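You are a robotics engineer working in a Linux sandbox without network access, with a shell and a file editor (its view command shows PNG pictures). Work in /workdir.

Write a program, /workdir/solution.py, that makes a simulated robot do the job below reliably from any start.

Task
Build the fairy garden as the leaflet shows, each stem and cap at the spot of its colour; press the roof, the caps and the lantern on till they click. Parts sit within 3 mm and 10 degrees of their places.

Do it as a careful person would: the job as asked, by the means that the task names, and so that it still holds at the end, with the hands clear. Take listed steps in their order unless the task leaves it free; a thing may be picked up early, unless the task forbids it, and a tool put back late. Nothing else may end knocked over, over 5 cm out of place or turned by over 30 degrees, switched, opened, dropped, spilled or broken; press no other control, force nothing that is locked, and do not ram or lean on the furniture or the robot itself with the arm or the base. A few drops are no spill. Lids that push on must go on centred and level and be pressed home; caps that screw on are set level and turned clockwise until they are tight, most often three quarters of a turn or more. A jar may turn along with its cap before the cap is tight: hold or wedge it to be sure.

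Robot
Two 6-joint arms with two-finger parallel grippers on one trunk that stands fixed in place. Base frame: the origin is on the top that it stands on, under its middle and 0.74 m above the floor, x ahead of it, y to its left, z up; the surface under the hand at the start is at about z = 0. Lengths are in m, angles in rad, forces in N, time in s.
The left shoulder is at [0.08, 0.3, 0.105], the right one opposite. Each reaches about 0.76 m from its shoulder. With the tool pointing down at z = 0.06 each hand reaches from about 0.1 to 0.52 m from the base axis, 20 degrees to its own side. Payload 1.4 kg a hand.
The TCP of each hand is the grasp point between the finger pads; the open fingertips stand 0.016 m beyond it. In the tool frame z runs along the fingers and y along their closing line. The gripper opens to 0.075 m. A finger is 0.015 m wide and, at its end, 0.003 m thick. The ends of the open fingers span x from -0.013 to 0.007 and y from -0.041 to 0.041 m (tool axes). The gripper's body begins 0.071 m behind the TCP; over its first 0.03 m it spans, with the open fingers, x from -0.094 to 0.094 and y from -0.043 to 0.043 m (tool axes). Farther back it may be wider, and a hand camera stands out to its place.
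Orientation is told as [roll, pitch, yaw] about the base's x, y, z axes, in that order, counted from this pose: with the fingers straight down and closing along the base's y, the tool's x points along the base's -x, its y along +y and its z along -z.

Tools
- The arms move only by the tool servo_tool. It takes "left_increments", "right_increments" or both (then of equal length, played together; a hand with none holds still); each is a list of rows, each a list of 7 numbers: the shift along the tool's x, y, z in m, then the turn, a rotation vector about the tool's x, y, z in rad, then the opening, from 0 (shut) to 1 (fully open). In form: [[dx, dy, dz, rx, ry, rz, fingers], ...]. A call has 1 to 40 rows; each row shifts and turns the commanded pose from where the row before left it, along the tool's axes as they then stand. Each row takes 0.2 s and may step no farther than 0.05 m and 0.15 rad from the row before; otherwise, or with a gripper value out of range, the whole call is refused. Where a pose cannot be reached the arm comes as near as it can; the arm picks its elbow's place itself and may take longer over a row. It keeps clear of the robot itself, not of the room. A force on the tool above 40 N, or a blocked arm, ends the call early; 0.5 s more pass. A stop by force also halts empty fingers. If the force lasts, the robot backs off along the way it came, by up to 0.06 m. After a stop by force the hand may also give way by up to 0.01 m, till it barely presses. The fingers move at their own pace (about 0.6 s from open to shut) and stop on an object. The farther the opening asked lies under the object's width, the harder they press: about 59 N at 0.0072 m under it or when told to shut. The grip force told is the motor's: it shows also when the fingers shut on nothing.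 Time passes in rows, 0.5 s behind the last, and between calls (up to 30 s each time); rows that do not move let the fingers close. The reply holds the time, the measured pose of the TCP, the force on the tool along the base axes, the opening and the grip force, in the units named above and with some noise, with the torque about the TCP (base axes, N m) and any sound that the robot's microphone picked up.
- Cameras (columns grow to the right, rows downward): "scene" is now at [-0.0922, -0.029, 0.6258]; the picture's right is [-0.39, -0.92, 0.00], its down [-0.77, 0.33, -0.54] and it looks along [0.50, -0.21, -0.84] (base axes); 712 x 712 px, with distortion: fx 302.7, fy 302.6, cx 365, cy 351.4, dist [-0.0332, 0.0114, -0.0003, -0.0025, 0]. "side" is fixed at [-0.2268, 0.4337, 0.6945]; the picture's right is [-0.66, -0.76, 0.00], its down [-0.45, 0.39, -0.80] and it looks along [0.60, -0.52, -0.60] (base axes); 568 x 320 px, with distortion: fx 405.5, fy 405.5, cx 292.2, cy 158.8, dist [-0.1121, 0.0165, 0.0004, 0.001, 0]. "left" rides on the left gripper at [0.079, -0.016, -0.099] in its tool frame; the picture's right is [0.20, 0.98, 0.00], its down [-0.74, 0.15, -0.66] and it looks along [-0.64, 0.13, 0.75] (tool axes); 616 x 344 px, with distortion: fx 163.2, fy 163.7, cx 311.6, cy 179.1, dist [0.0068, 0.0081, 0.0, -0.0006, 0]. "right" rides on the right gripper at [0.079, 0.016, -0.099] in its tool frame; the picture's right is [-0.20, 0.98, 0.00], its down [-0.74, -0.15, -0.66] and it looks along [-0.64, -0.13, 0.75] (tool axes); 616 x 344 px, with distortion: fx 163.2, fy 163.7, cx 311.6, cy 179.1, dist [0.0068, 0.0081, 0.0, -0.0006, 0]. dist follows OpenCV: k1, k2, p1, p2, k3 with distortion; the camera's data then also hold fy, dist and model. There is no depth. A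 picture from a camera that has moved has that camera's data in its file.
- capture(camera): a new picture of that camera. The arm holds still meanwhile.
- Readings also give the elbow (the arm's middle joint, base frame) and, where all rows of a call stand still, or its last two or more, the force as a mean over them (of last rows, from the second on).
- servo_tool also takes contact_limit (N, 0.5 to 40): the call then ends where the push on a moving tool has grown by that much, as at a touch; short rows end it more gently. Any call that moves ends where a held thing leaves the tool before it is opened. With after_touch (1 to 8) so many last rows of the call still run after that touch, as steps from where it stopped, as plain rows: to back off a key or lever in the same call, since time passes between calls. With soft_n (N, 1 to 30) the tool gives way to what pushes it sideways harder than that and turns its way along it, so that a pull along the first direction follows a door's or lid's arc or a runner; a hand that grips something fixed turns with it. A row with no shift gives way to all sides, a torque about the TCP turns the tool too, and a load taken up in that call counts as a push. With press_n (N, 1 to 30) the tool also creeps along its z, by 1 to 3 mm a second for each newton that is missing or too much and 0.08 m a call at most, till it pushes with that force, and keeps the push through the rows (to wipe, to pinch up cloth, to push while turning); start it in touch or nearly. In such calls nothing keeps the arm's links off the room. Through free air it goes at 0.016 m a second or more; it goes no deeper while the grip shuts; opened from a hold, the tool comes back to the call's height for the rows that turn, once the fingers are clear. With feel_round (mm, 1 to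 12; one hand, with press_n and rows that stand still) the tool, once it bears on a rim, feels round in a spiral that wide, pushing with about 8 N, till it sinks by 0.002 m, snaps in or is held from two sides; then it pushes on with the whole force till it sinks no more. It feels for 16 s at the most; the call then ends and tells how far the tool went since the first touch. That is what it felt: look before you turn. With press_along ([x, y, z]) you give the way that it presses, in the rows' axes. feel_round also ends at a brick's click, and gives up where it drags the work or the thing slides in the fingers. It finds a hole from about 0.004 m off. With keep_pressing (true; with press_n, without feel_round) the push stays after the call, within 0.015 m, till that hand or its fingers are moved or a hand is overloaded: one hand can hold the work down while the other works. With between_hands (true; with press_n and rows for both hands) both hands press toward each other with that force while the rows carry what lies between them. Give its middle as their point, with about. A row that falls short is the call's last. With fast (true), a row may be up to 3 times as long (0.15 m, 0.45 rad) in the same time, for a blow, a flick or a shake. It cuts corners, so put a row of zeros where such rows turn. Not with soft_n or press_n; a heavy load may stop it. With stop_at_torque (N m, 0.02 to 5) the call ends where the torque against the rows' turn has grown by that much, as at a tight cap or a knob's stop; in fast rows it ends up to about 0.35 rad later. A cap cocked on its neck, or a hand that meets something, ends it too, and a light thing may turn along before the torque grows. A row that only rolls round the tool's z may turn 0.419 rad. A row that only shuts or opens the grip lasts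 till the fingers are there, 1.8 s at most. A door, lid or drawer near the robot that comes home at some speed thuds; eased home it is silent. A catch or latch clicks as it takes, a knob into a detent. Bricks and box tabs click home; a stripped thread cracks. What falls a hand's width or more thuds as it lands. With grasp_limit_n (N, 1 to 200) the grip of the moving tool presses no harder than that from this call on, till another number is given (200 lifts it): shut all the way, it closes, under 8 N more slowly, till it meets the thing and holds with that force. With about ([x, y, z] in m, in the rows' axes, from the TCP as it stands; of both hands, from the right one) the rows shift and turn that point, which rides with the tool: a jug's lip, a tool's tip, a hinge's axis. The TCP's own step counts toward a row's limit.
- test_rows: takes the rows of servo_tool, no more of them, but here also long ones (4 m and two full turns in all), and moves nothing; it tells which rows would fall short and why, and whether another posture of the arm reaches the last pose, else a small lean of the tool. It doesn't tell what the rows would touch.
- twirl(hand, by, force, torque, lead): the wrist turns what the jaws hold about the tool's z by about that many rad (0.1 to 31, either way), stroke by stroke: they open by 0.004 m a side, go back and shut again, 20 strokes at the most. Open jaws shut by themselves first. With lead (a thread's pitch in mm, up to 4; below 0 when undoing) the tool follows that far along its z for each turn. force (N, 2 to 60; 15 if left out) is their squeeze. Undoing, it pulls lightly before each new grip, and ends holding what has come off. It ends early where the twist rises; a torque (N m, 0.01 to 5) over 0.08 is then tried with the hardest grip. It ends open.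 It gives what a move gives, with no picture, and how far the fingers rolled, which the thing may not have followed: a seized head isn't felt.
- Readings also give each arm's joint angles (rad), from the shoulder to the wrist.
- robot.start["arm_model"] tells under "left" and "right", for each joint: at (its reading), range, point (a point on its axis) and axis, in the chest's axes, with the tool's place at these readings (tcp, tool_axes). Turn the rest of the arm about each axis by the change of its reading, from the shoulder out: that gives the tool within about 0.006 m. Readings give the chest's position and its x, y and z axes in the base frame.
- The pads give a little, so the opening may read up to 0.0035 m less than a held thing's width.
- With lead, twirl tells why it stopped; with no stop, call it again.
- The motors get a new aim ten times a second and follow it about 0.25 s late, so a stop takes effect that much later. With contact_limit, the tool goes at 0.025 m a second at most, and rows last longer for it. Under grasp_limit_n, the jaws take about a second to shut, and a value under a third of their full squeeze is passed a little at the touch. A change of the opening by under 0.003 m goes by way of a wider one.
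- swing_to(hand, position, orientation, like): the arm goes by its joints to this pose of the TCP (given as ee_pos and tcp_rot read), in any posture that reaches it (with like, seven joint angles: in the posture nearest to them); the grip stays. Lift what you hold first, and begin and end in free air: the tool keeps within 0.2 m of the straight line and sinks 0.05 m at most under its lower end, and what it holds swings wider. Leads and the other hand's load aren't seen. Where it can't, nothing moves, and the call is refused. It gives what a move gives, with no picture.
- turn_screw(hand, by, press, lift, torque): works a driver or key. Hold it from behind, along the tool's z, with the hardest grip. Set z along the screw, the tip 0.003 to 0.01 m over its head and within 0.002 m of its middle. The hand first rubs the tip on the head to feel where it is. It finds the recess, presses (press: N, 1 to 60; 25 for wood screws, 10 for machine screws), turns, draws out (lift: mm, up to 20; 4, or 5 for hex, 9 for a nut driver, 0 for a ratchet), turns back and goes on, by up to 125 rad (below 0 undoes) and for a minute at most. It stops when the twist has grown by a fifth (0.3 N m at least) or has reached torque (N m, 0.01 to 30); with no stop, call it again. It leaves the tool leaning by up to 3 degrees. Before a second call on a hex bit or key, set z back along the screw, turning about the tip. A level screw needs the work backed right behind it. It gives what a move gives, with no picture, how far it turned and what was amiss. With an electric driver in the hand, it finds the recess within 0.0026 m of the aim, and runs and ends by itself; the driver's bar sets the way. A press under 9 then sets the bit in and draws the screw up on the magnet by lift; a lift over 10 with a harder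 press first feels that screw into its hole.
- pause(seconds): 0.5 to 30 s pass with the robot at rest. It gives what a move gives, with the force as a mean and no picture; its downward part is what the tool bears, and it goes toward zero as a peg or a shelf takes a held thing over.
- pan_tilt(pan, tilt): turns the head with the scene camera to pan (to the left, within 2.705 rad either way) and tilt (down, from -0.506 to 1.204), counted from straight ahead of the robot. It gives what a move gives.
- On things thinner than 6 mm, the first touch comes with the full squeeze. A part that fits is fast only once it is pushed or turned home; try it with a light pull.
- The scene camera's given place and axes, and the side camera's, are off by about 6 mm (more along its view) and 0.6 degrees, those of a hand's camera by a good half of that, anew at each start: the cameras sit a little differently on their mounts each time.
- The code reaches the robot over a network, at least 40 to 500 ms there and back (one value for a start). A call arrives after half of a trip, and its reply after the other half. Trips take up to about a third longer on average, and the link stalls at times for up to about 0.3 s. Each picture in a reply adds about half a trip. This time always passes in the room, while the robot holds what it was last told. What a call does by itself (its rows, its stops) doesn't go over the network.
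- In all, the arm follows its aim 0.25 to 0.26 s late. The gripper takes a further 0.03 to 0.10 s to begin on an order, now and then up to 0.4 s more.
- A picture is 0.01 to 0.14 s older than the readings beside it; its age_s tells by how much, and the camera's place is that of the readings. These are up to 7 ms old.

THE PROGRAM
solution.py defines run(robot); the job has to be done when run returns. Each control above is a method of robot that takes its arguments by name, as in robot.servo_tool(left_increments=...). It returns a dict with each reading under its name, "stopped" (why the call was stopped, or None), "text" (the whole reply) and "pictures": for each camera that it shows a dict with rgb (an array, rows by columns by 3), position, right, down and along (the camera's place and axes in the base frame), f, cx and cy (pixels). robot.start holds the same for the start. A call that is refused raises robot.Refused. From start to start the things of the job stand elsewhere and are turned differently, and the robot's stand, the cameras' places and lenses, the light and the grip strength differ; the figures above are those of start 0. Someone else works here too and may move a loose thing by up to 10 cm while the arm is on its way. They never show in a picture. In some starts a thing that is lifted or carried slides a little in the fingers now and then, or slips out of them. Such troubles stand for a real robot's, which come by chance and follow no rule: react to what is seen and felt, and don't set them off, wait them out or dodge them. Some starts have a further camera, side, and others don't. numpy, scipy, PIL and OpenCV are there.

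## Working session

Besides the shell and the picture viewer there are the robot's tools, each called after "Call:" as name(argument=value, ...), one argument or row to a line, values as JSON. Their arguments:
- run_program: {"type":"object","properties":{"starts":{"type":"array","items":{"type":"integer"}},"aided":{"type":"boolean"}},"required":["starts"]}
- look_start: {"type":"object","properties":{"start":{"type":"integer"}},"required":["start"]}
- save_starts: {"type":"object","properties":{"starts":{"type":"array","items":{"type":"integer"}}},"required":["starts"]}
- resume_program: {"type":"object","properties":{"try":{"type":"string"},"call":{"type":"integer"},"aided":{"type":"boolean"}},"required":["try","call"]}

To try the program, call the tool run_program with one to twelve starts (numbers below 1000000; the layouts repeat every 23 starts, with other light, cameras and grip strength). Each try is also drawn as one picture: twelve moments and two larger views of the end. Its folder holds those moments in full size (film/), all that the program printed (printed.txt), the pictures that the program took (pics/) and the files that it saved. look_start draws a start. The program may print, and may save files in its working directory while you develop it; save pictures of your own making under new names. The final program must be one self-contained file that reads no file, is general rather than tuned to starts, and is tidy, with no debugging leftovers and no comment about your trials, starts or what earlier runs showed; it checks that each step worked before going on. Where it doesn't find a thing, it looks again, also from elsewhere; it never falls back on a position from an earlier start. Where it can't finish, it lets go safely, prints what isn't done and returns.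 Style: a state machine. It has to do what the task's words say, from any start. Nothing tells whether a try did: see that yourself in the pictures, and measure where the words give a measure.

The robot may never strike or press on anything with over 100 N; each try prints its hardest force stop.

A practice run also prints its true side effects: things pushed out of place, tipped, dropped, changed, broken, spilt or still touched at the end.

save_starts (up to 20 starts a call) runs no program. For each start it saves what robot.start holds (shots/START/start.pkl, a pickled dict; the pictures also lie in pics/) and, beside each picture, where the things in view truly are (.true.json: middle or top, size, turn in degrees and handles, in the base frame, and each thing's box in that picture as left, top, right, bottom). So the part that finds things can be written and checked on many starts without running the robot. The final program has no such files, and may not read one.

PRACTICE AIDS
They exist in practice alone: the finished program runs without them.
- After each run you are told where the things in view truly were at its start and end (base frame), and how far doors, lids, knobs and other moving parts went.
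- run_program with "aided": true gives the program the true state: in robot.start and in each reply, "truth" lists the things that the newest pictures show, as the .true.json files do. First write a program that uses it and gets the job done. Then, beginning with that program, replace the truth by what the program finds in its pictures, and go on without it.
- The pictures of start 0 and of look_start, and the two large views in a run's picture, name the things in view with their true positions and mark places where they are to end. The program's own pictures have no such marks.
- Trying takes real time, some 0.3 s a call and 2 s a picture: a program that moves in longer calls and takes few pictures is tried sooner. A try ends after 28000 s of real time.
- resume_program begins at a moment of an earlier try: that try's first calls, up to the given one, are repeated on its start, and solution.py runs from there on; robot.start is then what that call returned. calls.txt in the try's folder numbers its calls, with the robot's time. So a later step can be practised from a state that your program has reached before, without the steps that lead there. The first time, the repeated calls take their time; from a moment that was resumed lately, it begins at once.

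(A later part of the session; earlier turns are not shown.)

```bash
cd /workdir; cat src/70_job.py
```

```text
# ---------------------------------------------------------------- the job

HOVER = 0.0035
MOST_MISSES = 22
MOST_ATTEMPTS = 9


class Job:
    """The state machine: each state is a method that returns the next one."""

    def __init__(self, robot):
        self.robot = robot
        self.table = Table()
        self.arms = [Arm(robot, "right"), Arm(robot, "left")]
        self.views, self.head, self.surveyed, self.setbacks, self.draws = [], None, False, 0, 0
        self.part = self.grip = self.spot = self.held = self.mouth = self.board = None

    # ------------------------------------------------------------ moving

    def solids(self, arm, without=()):
        other, = (each for each in self.arms if each is not arm)
        middles, radii = other.body.balls(other.q, other.opening)
        balls = [Solid(shift(*middle), 0, 0, radius, radius, -radius)
                 for middle, radius in zip(middles[0], radii + 0.015) if radius > 0.033]
        return self.table.known(without) + self.table.clutter + balls

    def travel(self, arm, goal):
        """Takes the arm, with what it holds, to a posture, high over all that stands about."""
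        load, without = None, []
        if self.held is not None:
            points = apply(self.held, self.part.cloud)
            points = points[np.unique((points / 0.012).round(), axis=0, return_index=True)[1]]
            load, without = np.c_[points, np.full(len(points), 0.004)], [self.part]
        solids = self.solids(arm, without) + [Solid(shift(), 2, 2, 0, HEADROOM - 0.012)]
        way = None
        if arm.chain.margin(goal) > 0.025:
            way = arm.body.route(arm.q, goal, solids, max(arm.opening, arm.grip), load, 0.014 if arm.calibrated else 0.025)
        if way is None:
            raise Trouble("no free way")
        path = []
        for a, b in zip([arm.q] + way, way):
            path += path[-1:] + arm.sweep(a, b)
        arm.follow(path)

    def tuck(self, arm, swings=np.arange(-1.1, 0.5, 0.1)):
        """Folds an arm and swings it to the first of these angles where it has room."""
        postures = np.array([(swing, -0.5, 1.95, 1.35, np.pi / 2, 0) for swing in swings])
        self.travel(arm, postures[arm.body.room(postures, self.solids(arm), FULL_OPENING, enough=0.03).round(3).argmax()])

    def go_down(self, berth, tool, above=0.0):
        """Lowers the hand along a berth's way."""
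        arm = self.arm
        middle = shift(z=berth.lift) @ tool
        arm.follow(arm.line(middle))
        arm.settle(middle, leeway(np.clip(berth.room / MM / 2, 1, 3), 5, 2, 2), rounds=2)
        arm.follow(arm.line(shift(z=above) @ tool, 0.006))

    def go_up(self, berth):
        arm = self.arm
        low = arm.tool(arm.q)
        clear, middle, high = shift(z=0.009) @ low, shift(z=berth.lift) @ low, berth.way(low)[2]
        path = arm.line(clear, 0.004) + arm.line(middle, 0.008, clear)
        arm.follow(path + (list(np.linspace(path[-1], high, 5)[1:]) if arm.chain.margin(high) > 0 else []))

    def lift_out(self):
        """Lifts the hand, with what it holds, over all that stands about."""
        arm = self.arm
        lowest = apply(arm.tool(), FINGERTIPS if self.held is None else apply(self.held, self.part.cloud))[:, 2].min()
        if lowest < 0.2:
            arm.follow(arm.rise(max(HEADROOM - lowest, 0.015), 0.008))

    # ------------------------------------------------------------ looking

    def overview(self, picture=None):
        """A view from the head, with what the arms hide marked in it."""
        view = View(picture or self.robot.capture(camera="scene")["pictures"]["scene"])
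        if self.head is not None:
            view.pose = self.head
        for arm in self.arms:
            middles, radii = arm.body.balls(arm.q, arm.opening)
            middles, radii = np.r_[middles[0], arm.chain.points[:2]], np.r_[radii, 0.05, 0.055]
            for middle, radius in zip(apply(inverse(view.pose), middles), radii + 0.01):
                cv2.circle(view.bare, np.int32(view.pixels(middle)), int(view.focal[0] * radius / max(middle[2], 0.1)), 0.1, -1)
        view.hide([])
        return view

    def place_room(self):
        """Folds the arm away and notes where the wall and the leaflet are. Returns the view from the head that shows them."""
        self.tuck(self.arm)
        table, view = self.table, self.overview()
        if self.arm.calibrated:
            table.register(view)
            self.head = view.pose
        else:
            table.find_board(view)
        table.place_wall([view])
        table.place_leaflet(view)
        return view

    def postures(self, arm, places):
        """Free postures with the fingers at these places, turned at random."""
        turns = arm.body.random.uniform((-0.3, -0.7, -1.7), (0.3, 0.25, 1.7), (len(places), 3))
        swings = np.arctan2(places[:, 1] - arm.chain.foot[1], places[:, 0] - arm.chain.foot[0])
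        q = arm.solve(np.array([flat(*place[:2], swing, place[2]) @ tool_pose(0, roll, pitch) @ flat(0, 0, spin)
                                for place, swing, (roll, pitch, spin) in zip(places, swings, turns)]))
        q = q[arm.chain.margin(q) > 0.06]
        return q[arm.body.room(q, self.solids(arm), FULL_OPENING) > 0.025]

    def best_views(self, cells, count):
        """Postures from which the hand camera sees these places well."""
        arm = self.arm
        places = arm.body.random.choice(cells, 1200) + arm.body.random.uniform((-0.15, -0.15, 0.1), (0.1, 0.15, 0.2), (1200, 3))
        q = self.postures(arm, places)
        points = carry(inverse(arm.chain.camera(q)), cells)
        values = sample(arm.lens.free, arm.lens.pixels(points)) * np.clip((0.45 - norm(points)) / 0.2, 0, 1)
        eyes, need, chosen = arm.chain.camera(q)[:, :3, 3], np.ones(len(cells)), []
        for _ in range(count):
            chosen.append((values @ need).argmax())
            need *= 1 - 0.7 * values[chosen[-1]]
            values *= np.minimum(norm(eyes - eyes[chosen[-1]]) / 0.1, 1)[:, None]
        return sorted(q[chosen], key=lambda posture: posture[0])

    def look(self, posture, learn=False):
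        """Takes a picture from a posture; with `learn`, it improves the arm's calibration."""
        arm, table = self.arm, self.table
        arm.grip = FULL_OPENING
        self.travel(arm, posture)
        view = arm.picture()
        board = table.sight(view, 0.04) if learn else None
        if board is None and not arm.calibrated:
            board = table.sight(view, 0.12)
        if board is not None:
            seen, spell = inverse(board) @ view.pose, arm.sightings[-1][3] if arm.sightings else 0
            if arm.sightings and norm(between(table.board, board)[:2]) > 0.012 + 0.03 / len(arm.sightings):
                spell += 1
                table.move_board(board)
            arm.sightings.append((view.q, view.lag, seen, spell))
            arm.chain.calibrate(arm.sightings, table.board)
            arm.hand = inverse(arm.chain.mount @ step(arm.chain.errors[21:]))
            board = levelled(arm.chain.camera(view.q, view.lag) @ inverse(seen))
            if self.surveyed:
                arm.chain.frame = table.board @ inverse(board) @ arm.chain.frame
            else:
                table.board = board
            view.pose = arm.chain.camera(view.q, view.lag)
        return view

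    def look_round(self, learn=False):
        """Views of the whole table round the garden base."""
        board = self.table.board
        x, y = np.mgrid[0.08:0.6:0.03, -0.38:0.39:0.03].reshape(2, -1)
        cells = np.c_[x, y + board[1, 3], 0 * x]
        cells = cells[(abs(apply(inverse(board), cells)[:, :2]) > BOARD_HALF * MM).any(1)]
        return [self.look(posture, learn) for posture in self.best_views(cells, 7)]

    def sight_board(self):
        """A new view; notes the garden base as it lies to the hand just now."""
        table, before, view = self.table, self.table.board, self.arm.picture()
        if self.held is not None:
            self.part.pose = view.pose @ self.arm.hand @ self.held
        board = table.sight(view)
        if board is None:
            board = table.sight(view, 0.12)
            if board is not None:
                table.move_board(board)
                board = table.sight(view)
        LOG("sight", board=board, old=table.board)  #dev
        if board is None:
            raise Trouble("the garden base is out of sight")
        table.move_board(board)
        self.board = board
        if self.held is not None and norm(between(before, board)[:2]) > 0.012:
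            raise Shifted("the garden base has moved")
        return view

    def fit_held(self, view, spread, slacks=(2, 1, 1, 0, 0, 0)):
        """The held part's pose in the fingers as a view shows it, if it may be off by `spread`, and how well it fits."""
        part, tool = self.part, view.pose @ self.arm.hand
        self.table.unhide(view, part)
        T, quality = fit_shape([view], part.shape, tool @ self.held, spread_about(self.grip.pinch, spread), slacks,
                               floor=self.table.floor(tool @ self.held))
        LOG("measure", name=part.name, quality=quality / part.usual_fit, old=tool @ self.held, T=T, tool=tool, pinch=self.grip.pinch, loose=len(slacks) > 6)  #dev
        return inverse(tool) @ T, quality / part.usual_fit

    def in_hand(self):
        """How unsure a part's pose in the fingers is: the pads square it and set it in their middle."""
        return sigmas(1.8, 0.3, 0.9, 0.2, 0.1, 2 if self.part.period == 360 and not self.part.flat_sided else 0.05)

    def check_held(self, view):
        """Measures the held part again, and makes sure that it hasn't slid or tipped far in the fingers."""
        near, quality = self.fit_held(view, self.in_hand())
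        far, best = self.fit_held(view, sigmas(5, 0.3, 5, 0.2, 15, 0.05), (5, 4, 3, 3, 2, 2, 1, 1, 0, 0))
        slide = between(near @ self.grip.pinch, far @ self.grip.pinch)
        self.held = far if best > quality + 0.14 else near
        if max(best, quality) < 0.1:
            raise Trouble("it isn't held as it should be")
        if self.held is far and (norm(slide[:3]) > 0.005 or norm(slide[3:]) > 0.09):
            raise Trouble("it has slid in the fingers")

    def sits(self, part, view):
        """Whether a view shows a part in its place in the garden."""
        self.table.unhide(view, part)
        seat = self.board @ part.seat
        T, quality = fit_shape([view], part.shape, seat, sigmas(3, 3, 0, 0.3, 0.3, 3 * bool(part.period)),
                               (2, 1, 1, 0, 0), floor=self.table.floor(part.pose))
        LOG("verify", name=part.name, quality=quality / part.usual_fit, T=T, old=seat, clicked=self.arm.clicked, worth=self.table.worth(view, part, seat), pinch=self.grip and self.grip.pinch)  #dev
        return quality > 0.35 * part.usual_fit and norm(between(seat, T)[:3]) < 0.005

    def missing(self, parts, count):
        """Looks at seated parts from several sides; returns those that no good view shows in their places."""
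        table, verdicts = self.table, {part: [] for part in parts}
        for posture in self.best_views(np.array([apply(part.pose, part.middle) for part in parts]), count):
            self.travel(self.arm, posture)
            try:
                view = self.sight_board()
            except Trouble:
                continue
            for part in parts:
                table.unhide(view, part)
                if table.worth(view, part, part.pose) > 0.3:
                    verdicts[part].append(self.sits(part, view))
        return [part for part in parts if len(verdicts[part]) > 1 and not any(verdicts[part])]

    # ------------------------------------------------------------ planning

    def best_grip(self, part, start, goal, rolls, costs=0.0, without=(), slant=0.0):
        """The best grip of either arm that takes a part from a pose to a goal, or None."""
        best, without = None, [part, *without]
        for arm in self.arms:
            solids = self.solids(arm, without) if arm is self.arm else self.table.known(without) + self.table.clutter
            for grip in find_grips(arm, part, start, goal, rolls, costs + np.zeros(len(rolls)), solids, slant):
                grip.score -= 4 * (not arm.calibrated) + (arm is not self.arm)
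                grip.score -= 6 * sum(grip.likeness(old) for old in part.failures if old)
                if best is None or grip.score > best.score:
                    best = grip
        return best

    def last_grip(self, part, start):
        """The best grip that takes a part from a pose to its place in the garden, or None."""
        return self.best_grip(part, start, self.table.board @ part.goal, part.rolls)

    def righting_grip(self, part, start, spot, without=(), slant=0.0):
        """The best grip that leaves a part standing on a spot of the table, or at least nearer to that, or None."""
        tipped, turns = tipping(start), np.radians(ALL_ROUND)
        ways = [(turn, np.copysign(rest + lean, tipped), lean, spin) for turn in turns
                for rest, lean in part.leans if rest + lean < max(abs(tipped) - 0.1, 0.01)
                for spin in (turns[::3] if tipped > 3.1 and not part.flat_sided else [0])]
        rolls = np.array([flat(0, 0, turn) @ part.tipped(angle) @ flat(0, 0, spin) for turn, angle, _, spin in ways])
        costs = [3 * abs(wrap(turn, np.radians(part.period or 15))) + 10 * (abs(angle) + lean) for turn, angle, lean, _ in ways]
        return self.best_grip(part, start, spot, rolls, costs, without, slant)

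    def shifting_grip(self, part, spot, without, slant):
        """The best grip that lays a fallen part on a spot of the table, turned so that it can be righted there, or None."""
        rolls = np.array([flat(0, 0, turn) @ part.resting(tipping(part.pose)) for turn in np.radians(ALL_ROUND[::2])])
        if self.best_grip(part, part.pose, spot, rolls, 0, without, slant) is None:
            return None
        onwards = [self.righting_grip(part, spot @ roll, spot) for roll in rolls]
        return self.best_grip(part, part.pose, spot, rolls, [-grip.score if grip else np.inf for grip in onwards], without, slant)

    def stopover(self, part, without=()):
        """A free spot where a part is easier to take, and the grip that takes it there."""
        spots, best = [flat(*place, yaw_of(self.table.board)) for place in self.table.free_spots(part)[:8]], (-np.inf, None, None)
        for slant in (0, 0.25, -0.25, 0.45, -0.45):
            for number, spot in enumerate(spots):
                grip = self.righting_grip(part, part.pose, spot, without, slant)
                onward = grip and self.last_grip(part, levelled(spot @ grip.roll))
                if onward or grip and not part.stands():
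                    best = max(best, (grip.score + (onward.score if onward else -20), spot, grip), key=lambda each: each[0])
                if best[0] > -20 - 5 * number:
< truncated lines 273-324 >
...ews = [self.overview(), self.place_room()]
        overviews[0].pose = self.head
        table.place_wall(self.views, refine=True)
        LOG("wall", T=table.fixtures["wall"].pose if "wall" in table.fixtures else None)  #dev
        table.find_parts(self.views + overviews)
        self.views, self.surveyed = [], True
        return self.draw_board

    def draw_board(self):
        """Slides the garden base away if it lies too near the arm."""
        arm, start, away = self.arm, self.table.board @ HANDLE.goal, self.table.board_shift(self.arm.chain.foot)
        if away is None or self.draws == 3:
            return self.choose
        grips = find_grips(arm, HANDLE, start, shift(*away) @ start, HANDLE.rolls, np.zeros(1), self.solids(arm))
        if not grips:
            raise Trouble("no way to slide the garden base")
        grip = max(grips, key=lambda each: each.score)
        arm.grip, self.draws = grip.width + 0.009, self.draws + 1
        self.travel(arm, grip.pick.way(start @ grip.hold)[2])
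        self.sight_board()
        tool = self.board @ HANDLE.goal @ grip.hold
        self.go_down(grip.pick, tool, HOVER)
        arm.settle(shift(*-HOVER * arm.arc(PAD)[0]) @ tool @ shift(-0.002), leeway(1.2, 2, 1, 2), PAD)
        arm.dip(HOVER + HANDLE.lead + 0.002, PAD)
        arm.set_grip(0)
        if abs(arm.opening - grip.width) < 0.005:
            arm.haul(away)
        arm.set_grip(grip.width + 0.009)
        self.go_up(grip.place)
        self.sight_board()
        return self.draw_board

    def choose(self):
        for parts in self.table.steps:
            waiting = [part for part in parts if part.seat is None and len(part.failures) + part.moves < MOST_ATTEMPTS
                       and (part.after is None or part.after.seat is not None)]
            if waiting:
                self.part, self.grip, self.setbacks = min(waiting, key=lambda part: len(part.failures)), None, 0
                return self.seek if self.part.pose is None else self.plan
        self.part = self.grip = None
        return self.inspect

    def seek(self):
        table = self.table
        places = [part.last_place for part in table.parts if part.pose is None and part.last_place is not None]
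        if self.part.racked and table.rack is not None:
            places.append(table.rack[:3, 3])
        if places:
            ring = np.pad(np.r_[0.04 * circle(6), 0.1 * circle(12)], ((0, 0), (0, 1)))
            views = [self.look(posture) for posture in self.best_views(np.concatenate([ring + place for place in places]), 3)]
            table.find_parts(views + [self.overview()], everywhere=False)
        if self.part.pose is None:
            views = self.look_round()
            self.tuck(self.arm)
            table.find_parts(views + [self.overview()])
        if self.part.pose is None:
            self.part.moves += 2
            raise Trouble("not found")
        return self.plan

    def plan(self):
        part = self.part
        self.spot, self.grip = None, self.last_grip(part, part.pose) if part.stands() or part.racked else None
        if self.grip is None:
            self.spot, self.grip = self.stopover(part)
        return self.make_room if self.grip is None else self.get_ready

    def make_room(self):
        """Moves the nearest loose part away, if it is such parts that keep the fingers off."""
        part = self.part
        away = {other: norm(other.pose[:3, 3] - part.pose[:3, 3]) - other.radius for other in self.table.parts
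                if other is not part and other.pose is not None and other.seat is None}
        near = sorted((other for other in away if away[other] < 0.11), key=away.get)
        if part.failures and self.stopover(part, near)[1]:
            for other in near:
                self.spot, self.grip = self.stopover(other)
                if self.grip:
                    self.part, part.moves = other, part.moves + 1
                    return self.get_ready
        if part.failures:
            part.doubt()
        raise Trouble("no way to grip it")

    def get_ready(self):
        LOG("grip", name=self.part.name, score=self.grip.score, hold=self.grip.hold, side=self.grip.arm.side, spot=self.spot, rooms=(self.grip.pick.room, self.grip.place.room), roll=self.grip.roll, start=self.part.pose)  #dev
        if self.grip.arm is not self.arm:
            self.tuck(self.arm)
            self.arm = self.grip.arm
        return self.approach if self.arm.calibrated else self.calibrate

    def approach(self):
        part, table, grip, arm = self.part, self.table, self.grip, self.arm
        arm.grip = grip.pick.opening
        self.travel(arm, grip.pick.way(part.pose @ grip.onset)[2])
        before, view = part.pose, arm.picture()
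        if not table.review(view, part):
            part.moves += 0.5
            return self.seek if part.moves < MOST_ATTEMPTS else self.choose
        table.match_stance(part, view)
        LOG("above", name=part.name, T=part.pose, old=before)  #dev
        change = between(before, part.pose)
        if norm(change[:3]) > 0.008 or norm(change[3:]) > 0.15:
            part.moves += 0.5
            return self.plan if part.moves < MOST_ATTEMPTS else self.choose
        return self.grasp

    def grasp(self):
        part, grip, arm = self.part, self.grip, self.arm
        tool = part.pose @ grip.onset
        self.go_down(grip.pick, tool, 0.001)
        if arm.tool()[2, 3] - tool[2, 3] > 0.009:
            raise Trouble("something is in the fingers' way")
        if arm.settle(tool, leeway(1.2, 1, 0.7, 1.2), PAD, 3) > 1.8 and arm.settle(tool, leeway(2.2, 1.8, 1.3, 2.2), PAD) > 1.6:
            raise Trouble("the fingers don't get round it")
        arm.set_grip(0)
        LOG("grasp", name=part.name, old=tool, tool=arm.tool(), opening=arm.opening)  #dev
        if not -0.006 < arm.opening - grip.width < 0.004 or arm.opening < 0.001:
            if part.failures or not part.stands():
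                part.doubt()
            raise Trouble("not gripped")
        view = arm.picture()
        tool, pinch = view.pose @ arm.hand, part.pose @ grip.pinch
        squared = between(pinch, tool @ inverse(grip.hold) @ grip.pinch) * [0, 1, 0, 1, 0, part.flat_sided or part.period == 60]
        self.held = inverse(tool) @ pinch @ step(squared) @ inverse(grip.pinch)
        self.held, _ = self.fit_held(view, self.in_hand())
        self.go_up(grip.pick)
        return self.carry

    def carry(self):
        part, grip, arm = self.part, self.grip, self.arm
        self.travel(arm, grip.place.way(self.goal(self.table.board) @ inverse(self.held))[2])
        if self.spot is not None:
            return self.set_down
        view = self.sight_board()
        self.check_held(view)
        self.mouth, arm.clicked = Mouth(part, unit(part.pose[:3, 3] - view.pose[:3, 3]) @ self.board[:3, :3]), False
        self.go_down(grip.place, self.goal(self.board) @ inverse(self.held), part.lead + HOVER + 0.001)
        return self.align

    def hover(self, rounds):
        """Holds the part so that the shoulder will lower it onto the likeliest place of its peg, ring or slot."""
        part, arm, foot = self.part, self.arm, self.held[:3, 3]
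        way, turn = arm.arc(foot)
        slant = np.eye(6)
        slant[:2, 2] = way[:2]
        weights = leeway(0.55 * part.play / MM, 1.5, 1, 0.5 if part.flat_sided else 2) @ slant
        touching = arm.line(self.goal(self.board @ shift(*self.mouth.aim + part.lead * UP)) @ inverse(self.held))[-1]
        return arm.settle(arm.tool(touching - HOVER * turn), weights, foot, rounds)

    def offset(self):
        """Where the held part seems to be from its goal, in the garden base's axes."""
        return (inverse(self.board @ self.part.goal) @ self.arm.tool() @ self.held)[:3, 3]

    def height(self):
        """How far the held part is over its goal."""
        return self.offset()[2] - self.mouth.aim[2]

    def align(self):
        self.hover(2)
        view = self.sight_board()
        if self.mouth.misses == 0:
            self.held, _ = self.fit_held(view, self.in_hand() / 100)
        self.hover(4)
        return self.probe

    def probe(self):
        part, arm, foot = self.part, self.arm, self.held[:3, 3]
        depth = np.clip(7 / (arm.chain.STIFFNESS @ arm.arc(foot)[1] ** 2), 0.004, 0.0065)
        landing = self.offset() + (self.height() - part.lead) * arm.arc(foot)[0] @ self.board[:3, :3]  #dev
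        for _ in range(2):
            arm.dip(max(self.height() - part.lead, 0) + depth, foot)
            sunk = part.lead - self.height()
            LOG("probe", name=part.name, sunk=sunk, n=self.mouth.misses, landing=landing, at=self.offset(), force=arm.force, aim=self.mouth.aim, part=inverse(self.board) @ arm.tool() @ self.held, pinch=self.grip.pinch)  #dev
            if sunk > 0.0045 or arm.clicked:
                return self.press
            if sunk < 0.0015:
                break
        self.sight_board()
        chance = self.mouth.touched(self.offset(), False)
        LOG("touch", at=self.offset(), chance=chance, lead=part.lead)  #dev
        if chance > 0.35:
            return self.press
        self.mouth.aim_anew()
        return self.back_off

    def back_off(self):
        arm = self.arm
        lift = self.part.lead + HOVER + 0.001 - self.height()
        arm.follow(arm.rise(lift, 0.004) if lift > 0.008 else [arm.q - lift * arm.arc(self.held[:3, 3])[1]])
        if self.mouth.misses >= MOST_MISSES:
            raise Trouble("it doesn't go in")
        return self.align

    def press(self):
        part, arm = self.part, self.arm
        if self.height() > 0.0015 and not arm.clicked:
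            arm.follow(arm.line(shift(z=-self.height()) @ arm.tool(arm.q), 0.003))
        for force in (7, 12, 18, 25) if part.clicks else (5, 10):
            if arm.clicked or force > 12 and self.height() > 0.003 or force == 10 and self.height() < 0.0005:
                break
            arm.push(force, self.held[:3, 3])
            LOG("press", name=part.name, asked=force, force=arm.force, at=self.offset(), clicked=arm.clicked)  #dev
        arm.relax()
        if arm.clicked:
            return self.release
        self.held, _ = self.fit_held(self.sight_board(), self.in_hand() / 4)
        chance = self.mouth.touched(self.offset(), True)
        LOG("seated", at=self.offset(), chance=chance)  #dev
        if chance > 0.5 and not part.clicks:
            return self.release
        self.mouth.aim_anew(aside=0.1 < chance < 0.5)
        return self.back_off

    def set_down(self):
        arm, tool = self.arm, self.goal(self.table.board) @ inverse(self.held)
        self.go_down(self.grip.place, tool, HOVER)
        arm.settle(shift(z=HOVER) @ tool, leeway(4, 2, 1, 4), PAD)
        arm.dip(arm.tool()[2, 3] - tool[2, 3] + 0.003, PAD)
        return self.release

    def release(self):
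        part, table, arm = self.part, self.table, self.arm
        if self.spot is None:
            part.pose, part.seat = self.goal(table.board), part.goal @ self.grip.roll
        else:
            part.pose, part.moves = levelled(arm.tool() @ self.held), part.moves + 0.5
            if tilt_of(self.grip.roll) > 0.1:
                part.lose()
        self.held = None
        arm.set_grip(self.grip.place.opening)
        self.go_up(self.grip.place)
        return self.verify if self.spot is None else self.choose

    def verify(self):
        if not self.sits(self.part, self.sight_board()) and self.missing([self.part], 3):
            self.part.lose()
            raise Trouble("it isn't in its place")
        return self.choose

    def recover(self):
        """After a trouble: lifts the hand out, and goes on by what it still holds."""
        part, arm = self.part, self.arm
        if self.held is not None:
            arm.set_grip(0)
            if arm.opening < 0.001:
                part.pose, self.held = arm.tool() @ self.held, None
                part.lose()
        if self.held is None and arm.grip == 0:
            arm.set_grip(min(arm.opening + 0.012, FULL_OPENING))
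        self.lift_out()
        return self.find_room if not self.surveyed else self.choose if self.held is None else self.put_aside

    def follow_board(self):
        self.lift_out()
        return self.carry

    def put_aside(self):
        part, grip, solids = self.part, self.grip, self.solids(self.arm, [self.part])
        turns = np.radians(ALL_ROUND)
        for place in self.table.free_spots(part)[self.setbacks - 1:]:
            spots = np.array([flat(*place, yaw_of(self.table.board) + turn) for turn in turns])
            reach = Reach(self.arm, spots @ grip.roll @ inverse(self.held), grip.width, grip.place.lift, 0, solids)
            best = np.argmax(reach.score - abs(wrap(turns)))
            if np.isfinite(reach.score[best]):
                self.spot, grip.place = spots[best], reach.berth(best)
                return self.carry
        return self.let_go

    def let_go(self):
        """The last resort: lowers the held part on the spot till it bears on something, and opens the fingers."""
        part, arm = self.part, self.arm
        for _ in range(40):
            before = arm.tool()[2, 3]
            arm.dip(0.006, PAD)
            if before - arm.tool()[2, 3] < 0.003:
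                break
        part.pose, self.held = arm.tool() @ self.held, None
        part.lose()
        return self.recover

    def inspect(self):
        self.arm.grip = FULL_OPENING
        seated = [part for part in self.table.parts if part.seat is not None]
        gone = self.missing(seated, 4) if seated and not self.setbacks else []
        for part in gone:
            part.lose()
            part.failures.append(None)
        return self.choose if gone else self.finish

    def finish(self):
        self.tuck(self.arm)
        return self.report

    def report(self):
        left = [part.name for part in self.table.parts if part.seat is None]
        print("not done: " + ", ".join(left) if left else "the garden is built")

    def after_trouble(self, trouble):
        """The state that follows one that has failed."""
        LOG("trouble", text=str(trouble))  #dev
        print(f"{self.part.name if self.part else 'garden'}: {trouble}")
        self.setbacks += 1
        if self.part:
            self.part.failures.append(self.grip)
        if self.setbacks > 7:
            return self.report
        if self.setbacks > 4 and self.held is not None:
            return self.let_go
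        return self.follow_board if isinstance(trouble, Shifted) else self.recover


def run(robot):
    job = Job(robot)
    state = job.find_room
    while state:
        LOG("state", state=state.__name__, name=job.part and job.part.name)  #dev
        try:
            state = state()
        except (Trouble, robot.Refused, ValueError) as trouble:
            if isinstance(trouble, ValueError): import traceback; print(traceback.format_exc()[-400:])  #dev
            state = job.after_trouble(trouble)
```

```bash
cd /workdir; sed -n 268,328p src/70_job.py; cat src/55_grip.py
```

```text
                grip = self.righting_grip(part, part.pose, spot, without, slant)
                onward = grip and self.last_grip(part, levelled(spot @ grip.roll))
                if onward or grip and not part.stands():
                    best = max(best, (grip.score + (onward.score if onward else -20), spot, grip), key=lambda each: each[0])
                if best[0] > -20 - 5 * number:
                    return best[1:]
            for spot in spots if best[1] is None and not part.stands() else []:
                grip = self.shifting_grip(part, spot, without, slant)
                if grip:
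                    return spot, grip
        return best[1:]

    def goal(self, board):
        """The pose to which the part is being brought."""
        return (board @ self.part.goal if self.spot is None else self.spot) @ self.grip.roll

    # ------------------------------------------------------------ states

    def find_room(self):
        table, view = self.table, self.overview(self.robot.start["pictures"]["scene"])
        for pan in (-0.5, 0.0, -1.0, 0.6):
            if table.find_board(view):
                break
            self.robot.pan_tilt(pan=pan, tilt=1.0)
            view = self.overview()
        if table.board is None:
            return self.report
        table.take_as_crowded()
        table.place_wall([view])
        self.tuck(self.arms[1], [-1.0])
        self.place_room()
        return self.calibrate

    def calibrate(self):
        arm = self.arm
        extent = np.array([0.22, 0.11, 0.05] if self.surveyed else [0.12, 0.07, 0.035])
        places = arm.body.random.uniform(-extent, extent, (int(10000 * extent[0]), 3)) + (0.095 + extent[2]) * UP
        q = self.postures(arm, apply(self.table.board, places))
        cameras = inverse(arm.chain.camera(q)) @ self.table.board
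        points = carry(cameras, BOARD_EDGES[0][::9])
        shown = (sample(arm.lens.free, arm.lens.pixels(points)) * (norm(points) < 0.35)).mean(1)
        chosen, q = [q[shown.argmax()]], q[shown >= max(np.median(shown), 0.6 * shown.max())]
        for _ in range(6):
            chosen.append(q[norm((q[:, None] - chosen) * [1, 1, 1, 1, 1, 0.5]).min(1).argmax()])
        self.views = [self.look(posture, learn=True) for posture in chosen[:1] + sorted(chosen[1:], key=lambda each: each[5])]
        if len(arm.sightings) < 5:
            raise Trouble("the garden base is out of sight")
        arm.calibrated = True
        return self.choose if self.surveyed else self.survey

    def survey(self):
        arm, table = self.arm, self.table
        self.place_room()
        self.views += self.look_round(learn=True)
        for view in self.views:
            view.pose = arm.chain.camera(view.q, view.lag)
        overviews = [self.overview(), self.place_room()]
        overviews[0].pose = self.head
        table.place_wall(self.views, refine=True)
        LOG("wall", T=table.fixtures["wall"].pose if "wall" in table.fixtures else None)  #dev
        table.find_parts(self.views + overviews)


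# ---------------------------------------------------------------- choosing a grip

GAPS = np.array([0.011, 0.0075, 0.005])
HEADROOM = 0.078


def holds_on(part, start, turns, width, tips):
    """The poses, in a part's frame, in which the tool can close on it where it stands or lies.

    Fingers that point ahead reach a little past its middle, so that they don't squeeze it out in front of them.
    """
    middle = apply(start, (tips + 0.006) * UP)
    low = max(middle[2] - 0.006, apply(start, part.cloud)[:, 2].min() + 0.0005)
    turns = [turn for turn in np.radians(turns) if abs(np.cos(turn) * start[2, 1]) < 0.05] or np.radians([90, 270])
    leans = [tool_pose((0.004 * max(-pitch - 0.2, 0), 0, 0), 0, pitch) @ shift(*-PAD)
             for pitch in np.linspace(0.9, -0.9, 13 if len(turns) > 2 else 37)]
    leans = np.array([shift(z=-apply(T, FINGERTIPS)[:, 2].min()) @ T for T in leans])
    holds = np.reshape([inverse(start) @ flat(*middle[:2], yaw_of(start) + turn, low) @ leans for turn in turns], (-1, 4, 4))
    x, y, z = np.moveaxis(carry(inverse(holds), part.cloud), -1, 0) / MM
    by_fingers = (z < 16) & (x > np.interp(z, FINGER[:, 0], FINGER[:, 1])) & (x < 8)
    return holds[~(by_fingers & (abs(y) > width / MM / 2 + 3)).any(1)]


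def way_out(arm, tools, lift, rise):
    """Three postures from low to high: straight up by `lift`, then on up to `rise`, backwards if the tool leans far."""
    back = -tools[..., :3, 2]
    way = np.array([tools] * 3)
    way[1:, ..., 2, 3] += lift
    way[2, ..., :3, 3] += (rise - lift) * np.where(back[..., 2:] < 0.87, back / np.maximum(back[..., 2:], 0.5), UP)
    q = arm.solve(way)
    q[2, ..., 3] = np.minimum(q[2, ..., 3], arm.chain.high[3] - 0.08)
    return q


def pinch_of(hold):
    """The frame between the pads, with y along their closing line and z along the part."""
    return pose(np.c_[np.cross(hold[:3, 1], UP), hold[:3, 1], UP], apply(hold, PAD))


class Reach:
    """How well an arm can bring its fingers down to each of many poses, round a part of some width, and press there."""

    def __init__(self, arm, tools, width, lift, ground, solids, force=0.0):
        self.arm, self.lift, self.rise = arm, lift, max(HEADROOM - ground, lift + 0.008)
        _, first, index = np.unique(tools.reshape(-1, 16).round(4) + 0, axis=0, return_index=True, return_inverse=True)
        q = way_out(arm, tools.reshape(-1, 4, 4)[first], lift, self.rise)
        margin = arm.chain.margin(q).min(0)
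        strain = abs(np.nan_to_num(q[0]) - arm.chain.ZERO) @ [0, 0, 0, 0, 4, 0.5] + 0.1 / np.maximum(margin, 0.04)
        rooms, openings, left = np.full(len(first), -1.0), np.zeros(len(first)), np.flatnonzero(margin > 0.04)
        for gap in GAPS[::-1]:
            opening = min(width + 2 * gap, FULL_OPENING)
            room = np.minimum(arm.body.room(q[:, left], solids, opening, enough=0.012).min(0), gap - 0.002)
            left, room = left[room > rooms[left]], room[room > rooms[left]]
            rooms[left], openings[left] = room, opening
            left = left[room > gap - 0.0021]
        free = rooms > 0.001
        if force and free.any():
            strain[free] += np.clip(-arm.body.own_room(arm.chain.pressing(q[0, free], force), width) / MM + 2, 0, force)
        scores = np.where(free, -24 / (rooms / MM + 1.5) - strain, -np.inf)
        self.score, self.room, self.opening = (each[index].reshape(tools.shape[:-2]) for each in (scores, rooms, openings))

    def berth(self, *index):
        return Berth(self.arm, self.opening[index], self.lift, self.rise, self.room[index])


class Berth:
    """How the hand comes down to a part, or goes up from it."""

    def __init__(self, arm, opening, lift, rise, room):
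        self.arm, self.opening, self.lift, self.rise, self.room = arm, opening, lift, rise, room

    def way(self, tool):
        return way_out(self.arm, tool, self.lift, self.rise)


class Grip:
    """A way to take a part up and set it down.

    onset, hold: the tool's pose on the part before and after the fingers shut. roll: the turn it is given where it is set.
    """

    def __init__(self, onset, hold, roll, width, pick, place, score):
        self.arm, self.onset, self.hold, self.pinch, self.roll = pick.arm, onset, hold, pinch_of(hold), roll
        self.width, self.pick, self.place, self.score = width, pick, place, score

    def likeness(self, other):
        return (self.arm is other.arm) * np.exp(-(norm(between(self.hold, other.hold)[3:]) / 0.5) ** 2)


def find_grips(arm, part, start, goal, rolls, costs, solids, slant=0.0):
    """The grips by which the arm can take the part from a pose to a goal, where it is turned by one of the rolls.

    slant: the angle at which the fingers' closing line stands to the table at first.
    """
    grips, force = [], 0 if goal[2, 3] == 0 else 14 if part.clicks else 5
    for number, (turns, width, tips) in enumerate(part.grips):
        width, tips = width * MM, tips * MM
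        lifts = [max(((part.cloud - tips * UP) @ T[..., 2, :3].T).max() + 0.005, 0.025) for T in (start, rolls)]
        holds = holds_on(part, start, turns, width, tips)
        pinches = np.reshape([pinch_of(hold) for hold in holds], (-1, 4, 4)) if slant else np.eye(4)
        onsets = pinches @ pose(rot([slant, 0, 0])) @ inverse(pinches) @ holds
        pick = Reach(arm, start @ onsets, width, lifts[0], apply(start, part.cloud)[:, 2].min(), solids)
        level = abs(holds[:, :3, 1] @ rolls[:, 2, :3].T) < 0.05
        pairs = np.argwhere(level & np.isfinite(pick.score)[:, None])
        place = Reach(arm, goal @ rolls[pairs[:, 1]] @ holds[pairs[:, 0]], width, lifts[1], goal[2, 3], solids, force)
        pitches = np.arcsin(holds[:, 2, 0].clip(-1, 1))
        ease = pick.score - 3 * abs(pitches + 0.05) - 12 * np.maximum(-pitches - 0.3, 0) ** 2 - 3 * number
        scores = place.score + ease[pairs[:, 0]] - costs[pairs[:, 1]]
        order = np.argsort(-scores)[:np.isfinite(scores).sum()]
        for n in order[np.unique(pairs[order, 0], return_index=True)[1]]:
            i, k = pairs[n]
            grips.append(Grip(onsets[i], holds[i], rolls[k], width, pick.berth(i), place.berth(n), scores[n]))
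    return grips


class Mouth:
    """Where the held part would seem to be if it truly sat in its place, as its touches there show."""

    CELL = 0.00025
    OFFSETS = (np.stack(np.indices((65, 65, 49)), -1) - [32, 32, 24]) * CELL

    def __init__(self, part, ray):
        """ray: the direction in which the camera sees the part, along which it tells least."""
        along = self.OFFSETS @ ray
        across = norm(self.OFFSETS - along[..., None] * ray)
        self.odds = (1 + (along * max(abs(ray[2]), 0.5) / 0.002) ** 2 + (across / 0.001) ** 2) ** -3
        self.part, self.aim, self.misses = part, np.zeros(3), 0

    def touched(self, place, pressed):
        """Takes in where the part seemed to come to rest. Returns the chance that it is in or, if pressed, home."""
        def near(height):
            return 0.9 / (1 + ((z - height) / 0.7) ** 2) ** 2

        lead, z = self.part.lead / MM, (place[2] - self.OFFSETS[..., 2]) / MM
        fits = 0.9 * np.exp(-(norm(place[:2] - self.OFFSETS[..., :2]) / (self.part.play + 0.0002)) ** 3)
        partway = ((z > -0.5) & (z < lead - 1)) / lead
        inside = self.odds * (fits + 0.02) * (0.85 * near(0) + 0.15 * partway if pressed else partway)
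        self.odds = inside + self.odds * ((1 - fits) * near(lead - 0.3) + 0.0002)
        chance = inside[z < (3 if pressed else lead)].sum() / self.odds.sum()
        self.odds /= self.odds.sum()
        return chance

    def aim_anew(self, aside=False):
        """Aims at the likeliest place or, to learn the height of the rim, beside it."""
        best = blur(self.odds.sum(2), 0.7 * self.part.play / self.CELL).argmax()
        self.aim = np.r_[self.OFFSETS[:, :, 0, :2].reshape(-1, 2)[best] + 0.0025 * aside, (self.odds * self.OFFSETS[..., 2]).sum()]
        self.odds = ndimage.gaussian_filter(self.odds, 0.6)
        self.misses += 1
```

```bash
cd /workdir; cat src/00_head.py src/36_kit.py src/38_parts.py
```

```text
"""Builds the fairy garden with two soft arms, guided by the hand cameras.

Poses are 4 x 4 matrices in metres. The kit's tables are in millimetres.
"""
import cv2
import numpy as np
from scipy import ndimage
from scipy.optimize import least_squares, linear_sum_assignment
from scipy.sparse.csgraph import dijkstra
from scipy.spatial.transform import Rotation

MM = 0.001
UP = np.array([0.0, 0.0, 1.0])
TOOL_DOWN = np.diag([-1.0, 1.0, -1.0])


# ---------------------------------------------------------------- geometry

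def rot(vector):
    return cv2.Rodrigues(np.asarray(vector, float))[0]


def rotvec(matrix):
    return Rotation.from_matrix(matrix).as_rotvec()


def pose(rotation=None, place=(0.0, 0.0, 0.0)):
    T = np.eye(4)
    if rotation is not None:
        T[:3, :3] = rotation
    T[:3, 3] = place
    return T


def shift(x=0.0, y=0.0, z=0.0):
    return pose(None, (x, y, z))


def flat(x, y, yaw, z=0.0):
    return pose(rot(UP * yaw), (x, y, z))


def step(six):
    """The pose made of a shift and a rotation vector."""
    return pose(rot(six[3:]), six[:3])


def inverse(T):
    return np.linalg.inv(T)


def between(A, B):
    """Shift and rotation vector that lead from A to B, in A's axes."""
    D = inverse(A) @ B
    return np.r_[D[:3, 3], rotvec(D[:3, :3])]


def apply(T, points):
    return np.asarray(points) @ T[:3, :3].T + T[:3, 3]


def carry(poses, points):
    """The same points as each of many poses puts them."""
    return points @ np.swapaxes(poses[..., :3, :3], -1, -2) + poses[..., None, :3, 3]


def yaw_of(T):
    return np.arctan2(T[..., 1, 0], T[..., 0, 0])


def tilt_of(T):
    return np.arccos(np.clip(T[..., 2, 2], -1, 1))


def tipping(T):
    """The angle by which a pose is tipped about its level x axis."""
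    return tilt_of(T) * (1 if T[2, 1] > -0.5 else -1)


def levelled(T, z=0.0):
    return flat(T[0, 3], T[1, 3], yaw_of(T), z)


def wrap(angle, period=2 * np.pi):
    return (angle + period / 2) % period - period / 2


def norm(vectors):
    return np.linalg.norm(vectors, axis=-1)


def unit(vectors):
    return vectors / (norm(vectors)[..., None] + 1e-12)


def circle(count, start=0.0):
    angles = start + np.arange(count) * 2 * np.pi / count
    return np.c_[np.cos(angles), np.sin(angles)]


def tool_pose(place, roll=0.0, pitch=0.0, yaw=0.0):
    return pose(rot(UP * yaw) @ rot([0, pitch, 0]) @ rot([roll, 0, 0]) @ TOOL_DOWN, place)


# ---------------------------------------------------------------- the kit

BORE = [(0, 0, None), (3.6, 0, "hole")]


def painted(paint, *profile):
    return [(radius, height, paint) for radius, height in profile]


def peg(foot, length=7):
    return painted("brass", (3, foot + length - 1), (2, foot + length), (0, foot + length))


def windows(radius, height, *degrees):
    profile = [(6, 0, None), (6, 0.8, "frame"), (4.7, 0.8, "frame"), (0, 0.8, "pane")]
    return [face for angle in degrees for face in boss(profile, radius, height, angle)]


def door_shape():
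    across, up = circle(20)[10::-1].T * 11.9
    return Shape(slab(across, 0, 27 + up, -2.3, 2.3, "teal"), boss([(1.9, 0, None), (0, 0.6, "brass")], 2.3, 21, 0))


def tea_light_shape():
    return Shape(lathe(painted("white", (0, 0), (16, 0), (17, 1), (17, 15), (16, 16), (2, 16))
                       + painted("flame", (3.7, 22.5), (2, 29), (0, 33))))


def lower_storey_shape():
    wall = lathe(painted("cream", (22.1, 0), (25.5, 0), (27.8, 8), (27.6, 20), (27.3, 28), (25.8, 46), (22.1, 46))
                 + painted("cream inside", (22.1, 28), (22.1, 20), (22.1, 0)), 32)
    middles = np.array([corners.mean(0) for corners, _ in wall])
    doorway = (middles[:, 1] < 0) & (np.hypot(middles[:, 0], np.maximum(middles[:, 2] - 17, 0)) < 9.5)
    return Shape([face for face, gap in zip(wall, doorway) if not gap], windows(26.8, 28, -70, 70))


def upper_storey_shape():
    return Shape(lathe(painted("pink", (17, 0), (20, 0), (21.4, 1.4)) + painted("pink collar", (21.4, 7))
                       + painted("pink", (25.7, 7), (23.8, 22), (23.3, 37), (17, 37))
                       + painted("pink inside", (17, 0)), 32), windows(23.4, 24, 0, 120, 240))


def roof_shape():
    return Shape(lathe(painted("cream", (0, 0), (16.4, 0), (16.4, 8.2))
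                       + painted("red", (42.2, 8.2), (42, 12), (40.1, 18), (36.1, 24), (30.3, 30), (20, 36.3), (9.2, 39.5))
                       + painted("stone", (9.2, 56), (3, 56)) + peg(56, 8), 32))


def chimney_pot_shape():
    return Shape(lathe(BORE + painted("clay", (8.3, 0), (8.3, 3), (7.4, 4), (7, 15), (8.3, 16), (8.3, 20), (5.5, 20))
                       + painted("clay inside", (5.5, 12), (0, 12)), 16))


def stem_shape(top, colour):
    return Shape(lathe(BORE + painted("cream", (9.3, 0), (11, 4), (7.3, 14), (7.2, top - 5.6))
                       + painted(colour, (7.2, top - 2.2)) + painted("cream", (6.8, top), (3, top)) + peg(top), 16))


def lamp_post_shape():
    return Shape(lathe(BORE + painted("iron", (11.3, 0), (11.3, 2.7), (6.9, 9.5), (5.5, 16), (5.3, 54), (6.7, 56),
                                      (6.7, 58), (3, 58)) + peg(58), 16))


def cap_shape(radius, colour):
    dome = circle(20)[:6] * (radius, 0.75 * radius) + (0, 8)
    return Shape(lathe(BORE + painted(colour, (radius - 1, 0), (radius, 1), *dome)))


def lantern_shape():
    body = lathe(BORE + painted("iron", (9.8, 0), (9.8, 3), (9.4, 3)) + painted("pane", (9.4, 16))
                 + painted("iron", (11.2, 16), (11.2, 18), (1.3, 26.4), (0, 26.4)), 6)
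    bar = slab([8.8, 10.2], 3, 16, -0.5, 0.5, "iron")
    return Shape(body + [(apply(flat(0, 0, np.radians(angle)), corners), paint)
                         for angle in range(30, 360, 60) for corners, paint in bar])


def stump_shape():
    return Shape(lathe(BORE + painted("bark", (14.9, 0), (13.2, 6.5), (12.7, 20), (11.9, 20)) + painted("sawn", (0, 20))))


def bridge_shape():
    def arch(x):
        return 19.9 - 7.8 * (x / 28) ** 2

    x = np.linspace(-27.8, 27.8, 11)
    deck = slab(x, arch(x) - 1.8, arch(x), -10, 10, "wood")
    feet = slab([-28, -18], 0, 11, -10, 10, "stone") + slab([18, 28], 0, 11, -10, 10, "stone")
    rails = []
    for y in (-9.1, 9.1):
        rails += slab(x, arch(x) + 9.2, arch(x) + 10.8, y - 0.8, y + 0.8, "rail")
        for post in range(-26, 27, 13):
            rails += slab([post - 0.8, post + 0.8], arch(post), arch(post) + 9.2, y - 0.8, y + 0.8, "rail")
    return Shape(deck + feet, rails)


def fence_shape():
    faces = []
    for x in np.arange(-2, 3) * 9.45:
        faces += slab([x - 2.8, x, x + 2.8], 0, [28.3, 31.2, 28.3], -2.3, 2.3, "white")
    for x in np.arange(-2, 2) * 9.45:
        faces += slab([x + 2.8, x + 6.65], 0, 8, -2.3, 2.3, "white") + slab([x + 2.8, x + 6.65], 19, 22, -1, 1, "white")
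    return Shape(faces)


def rack_shape():
    block = slab(np.linspace(-73, 73, 13), 0, 13, -34, 34, "rack")
    slots = [face for x, half in ((-60, 12.6), (-20, 22.6), (20, 22.6), (60, 22.6))
             for face in slab([x - 3, x + 3], 13, 13.1, -half, half, "slot")]
    return Shape(*([(apply(flat(0, 0, np.pi / 2), corners), paint) for corners, paint in faces] for faces in (block, slots)))


# ---------------------------------------------------------------- the parts and their places

ALL_ROUND = range(0, 360, 15)
SLOT_DEPTH = 7
RACK_HALF, RACK_FLOOR, RACK_TOP = (0.034, 0.073), 0.005, 0.013
RACK_SLOTS = [shift(0, y, RACK_FLOOR) for y in (-0.06, -0.02, 0.02, 0.06)]
RACK = rack_shape()

# The share of a picture's contrast that a part's plain shape explains, where it is not about 0.62.
USUAL_FITS = {"lamp post": 0.8, "stump": 0.78, "upper storey": 0.75, "tea light": 0.72, "bridge": 0.7, "lantern": 0.68,
              "short stem": 0.52, "door": 0.5, "fence": 0.5}


class Part:
    """One part of the kit, and what is known of it.

    place: x, y and height over the lawn of its underside, once it is seated.
    lead: how far above that it first meets its peg, ring or slot.
    grips: the turns (degrees) in which the fingers may close on it, its width there, and the fingertips' height.
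    period: the turn (degrees) after which it looks the same; 0 if it is round.
    after: the part that has to be seated first.
    """

    def __init__(self, name, shape, paints, place, lead, grips, period=0, after=None, clicks=False, racked=False):
        self.name, self.shape, self.paints, self.grips = name, shape, paints, grips
        self.goal = shift(place[0] * MM, place[1] * MM, (LAWN + place[2]) * MM)
        self.lead, self.period, self.after, self.clicks, self.racked = lead * MM, period, after, clicks, racked
        self.rolls = np.array([flat(0, 0, np.radians(turn)) for turn in range(0, 360, period or 15)])
        corners = shape.corners.reshape(-1, 3)
        self.cloud = corners[np.unique((corners / 0.005).round(), axis=0, return_index=True)[1]]
        self.height, self.radius = corners[:, 2].max(), norm(corners[:, :2]).max()
        self.flat_sided = racked or period == 180
        self.usual_fit = USUAL_FITS.get(name, 0.62)
        self.play = 0.0006 if self.flat_sided or place[:2] == COTTAGE and self.radius > 0.01 else 0.001
        self.middle = UP * np.average(shape.centres[:, 2], weights=shape.areas)
        self.rests, self.leans = self.balance()
        self.pose = self.last_place = self.seat = None
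        self.failures, self.decoys, self.moves, self.sureness = [], [], 0, 0.0

    def tipped(self, angle):
        """Its pose on the table when it is tipped about its x axis."""
        T = pose(rot([angle, 0, 0])) @ shift(*-self.middle)
        return shift(z=-apply(T, self.shape.corners)[..., 2].min()) @ T

    def balance(self):
        """The angles by which it can be tipped and stay so, and for each some angles from which it falls back to that."""
        angles = np.radians(np.arange(120 if self.racked else 181))
        heights = np.array([apply(self.tipped(angle), self.middle)[2] for angle in angles])
        rests = np.flatnonzero((heights == ndimage.minimum_filter1d(heights, 41, mode="mirror")) | (angles == 0))
        leans = [(angles[a], lean) for a, b in zip(rests, rests[1:])
                 for lean in np.linspace(0, 0.75, 4) * angles[heights[a:b].argmax()]]
        return np.union1d(angles[rests], -angles[rests] * (self.name == "door")), leans

    def resting(self, angle):
        """Its pose on the table when it rests tipped by about that angle."""
        return self.tipped(self.rests[abs(self.rests - angle).argmin()])

    def flipped(self):
        """Its pose if it is the other way up, or lies the other way round."""
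        ground = apply(self.pose, self.shape.corners)[..., 2].min()
        return levelled(self.pose @ shift(*self.middle), ground) @ flat(0, 0, np.pi) @ self.resting(np.pi - tipping(self.pose))

    def stands(self):
        return tilt_of(self.pose) < 0.1

    def lose(self):
        if self.pose is not None:
            self.last_place = self.pose[:3, 3] * [1, 1, 0]
        self.pose, self.seat, self.sureness = None, None, 0.0

    def doubt(self):
        """Gives up a pose that has led to nothing, and trusts it less if it is found again."""
        self.decoys.append(self.pose)
        self.lose()

    def trust(self, T):
        """How much a find at T counts: less where it has fallen over, has left the rack, or was sought in vain."""
        doubts = sum(norm(T[:3, 3] - each[:3, 3]) < 0.02 and abs(T[2, 2] - each[2, 2]) < 0.5 for each in self.decoys)
        if self.racked and abs(T[2, 3] - RACK_FLOOR) > MM:
            doubts += 1 + T[2, 2]
        return (1 - 0.08 * tilt_of(T)) * 0.8 ** doubts

    def solids(self, T):
        if self.flat_sided:
            return [Solid(T, *self.shape.corners.max((0, 1))[:2], 0, self.height)]
        heights, radii = self.shape.corners[..., 2], norm(self.shape.corners[..., :2])
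        slim = radii[heights > 0.6 * self.height].max()
        return [Solid(T, 0, 0, self.radius, heights[radii > slim + MM].max(initial=0) + 0.004), Solid(T, 0, 0, slim, self.height)]


# The bar between the bridge's slots serves as a handle for the garden base.
HANDLE = Part("handle", Shape(slab([-17.4, 17.4], 0, 1, -10, 10, "stone")), [], (*np.mean(BRIDGE_SLOTS, 0), 0), SLOT_DEPTH - 1,
              [((90, 270), 34.8, 1)], period=360)


def kit():
    """The parts of each step of the leaflet."""
    def round_grip(width, tips):
        return [(ALL_ROUND, width, tips)]

    door = Part("door", door_shape(), ["teal"], (*DOOR_SLOT, -SLOT_DEPTH), SLOT_DEPTH,
                [((90, 270), 23.8, 13), ((0, 180), 4.6, 25)], period=360, racked=True)
    light = Part("tea light", tea_light_shape(), ["white", "flame"], (*COTTAGE, 0), 6, round_grip(34, 7.5))
    lower = Part("lower storey", lower_storey_shape(), ["cream", "cream inside"], (*COTTAGE, 0), 6,
                 round_grip(55, 18), period=360, after=light)
    upper = Part("upper storey", upper_storey_shape(), ["pink", "pink inside"], (*COTTAGE, 39), 7,
                 round_grip(48, 17), period=360, after=lower)
    roof = Part("roof", roof_shape(), ["red"], (*COTTAGE, 70), 7, round_grip(18.4, 42) + round_grip(32.8, -5),
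                after=upper, clicks=True)
    pot = Part("chimney pot", chimney_pot_shape(), ["clay", "clay inside"], (*COTTAGE, 126), 8, round_grip(16.6, 4), after=roof)
    post = Part("lamp post", lamp_post_shape(), ["iron"], (*SPOTS["black"], 0), 10, round_grip(13, 30))
    stems, tops = [], [Part("lantern", lantern_shape(), ["iron", "pane"], (*SPOTS["black"], 58), 7,
                            [(range(0, 360, 60), 19.4, 4)], period=60, after=post, clicks=True)]
    for size, top, colour, radius in (("tall", 52, "purple", 20), ("medium", 38, "yellow", 17.5), ("short", 24, "blue", 15)):
        stems.append(Part(size + " stem", stem_shape(top, colour), ["cream", "brass"], (*SPOTS[colour], 0), 10,
                          round_grip(15, top / 2)))
        tops.append(Part(colour + " cap", cap_shape(radius, colour), [colour], (*SPOTS[colour], top), 7,
                         round_grip(2 * radius, 1.5), after=stems[-1], clicks=True))
    stump = Part("stump", stump_shape(), ["bark", "sawn"], (*SPOTS["brown"], 0), 10, round_grip(26.5, 6))
    bridge = Part("bridge", bridge_shape(), ["wood", "rail"], (*np.mean(BRIDGE_SLOTS, 0), -SLOT_DEPTH), SLOT_DEPTH,
                  [((0, 180), 20, 12), ((90, 270), 56, 3)], period=180)
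    fences = [Part("fence", fence_shape(), ["white"], (*slot, -SLOT_DEPTH), SLOT_DEPTH,
                   [((0, 180), 4.6, 15), ((90, 270), 43.4, 13)], period=180, racked=True) for slot in FENCE_SLOTS]
    return [[door, light], [lower], [upper], [roof], [pot], [post, *stems], tops, [stump, bridge], fences]
```

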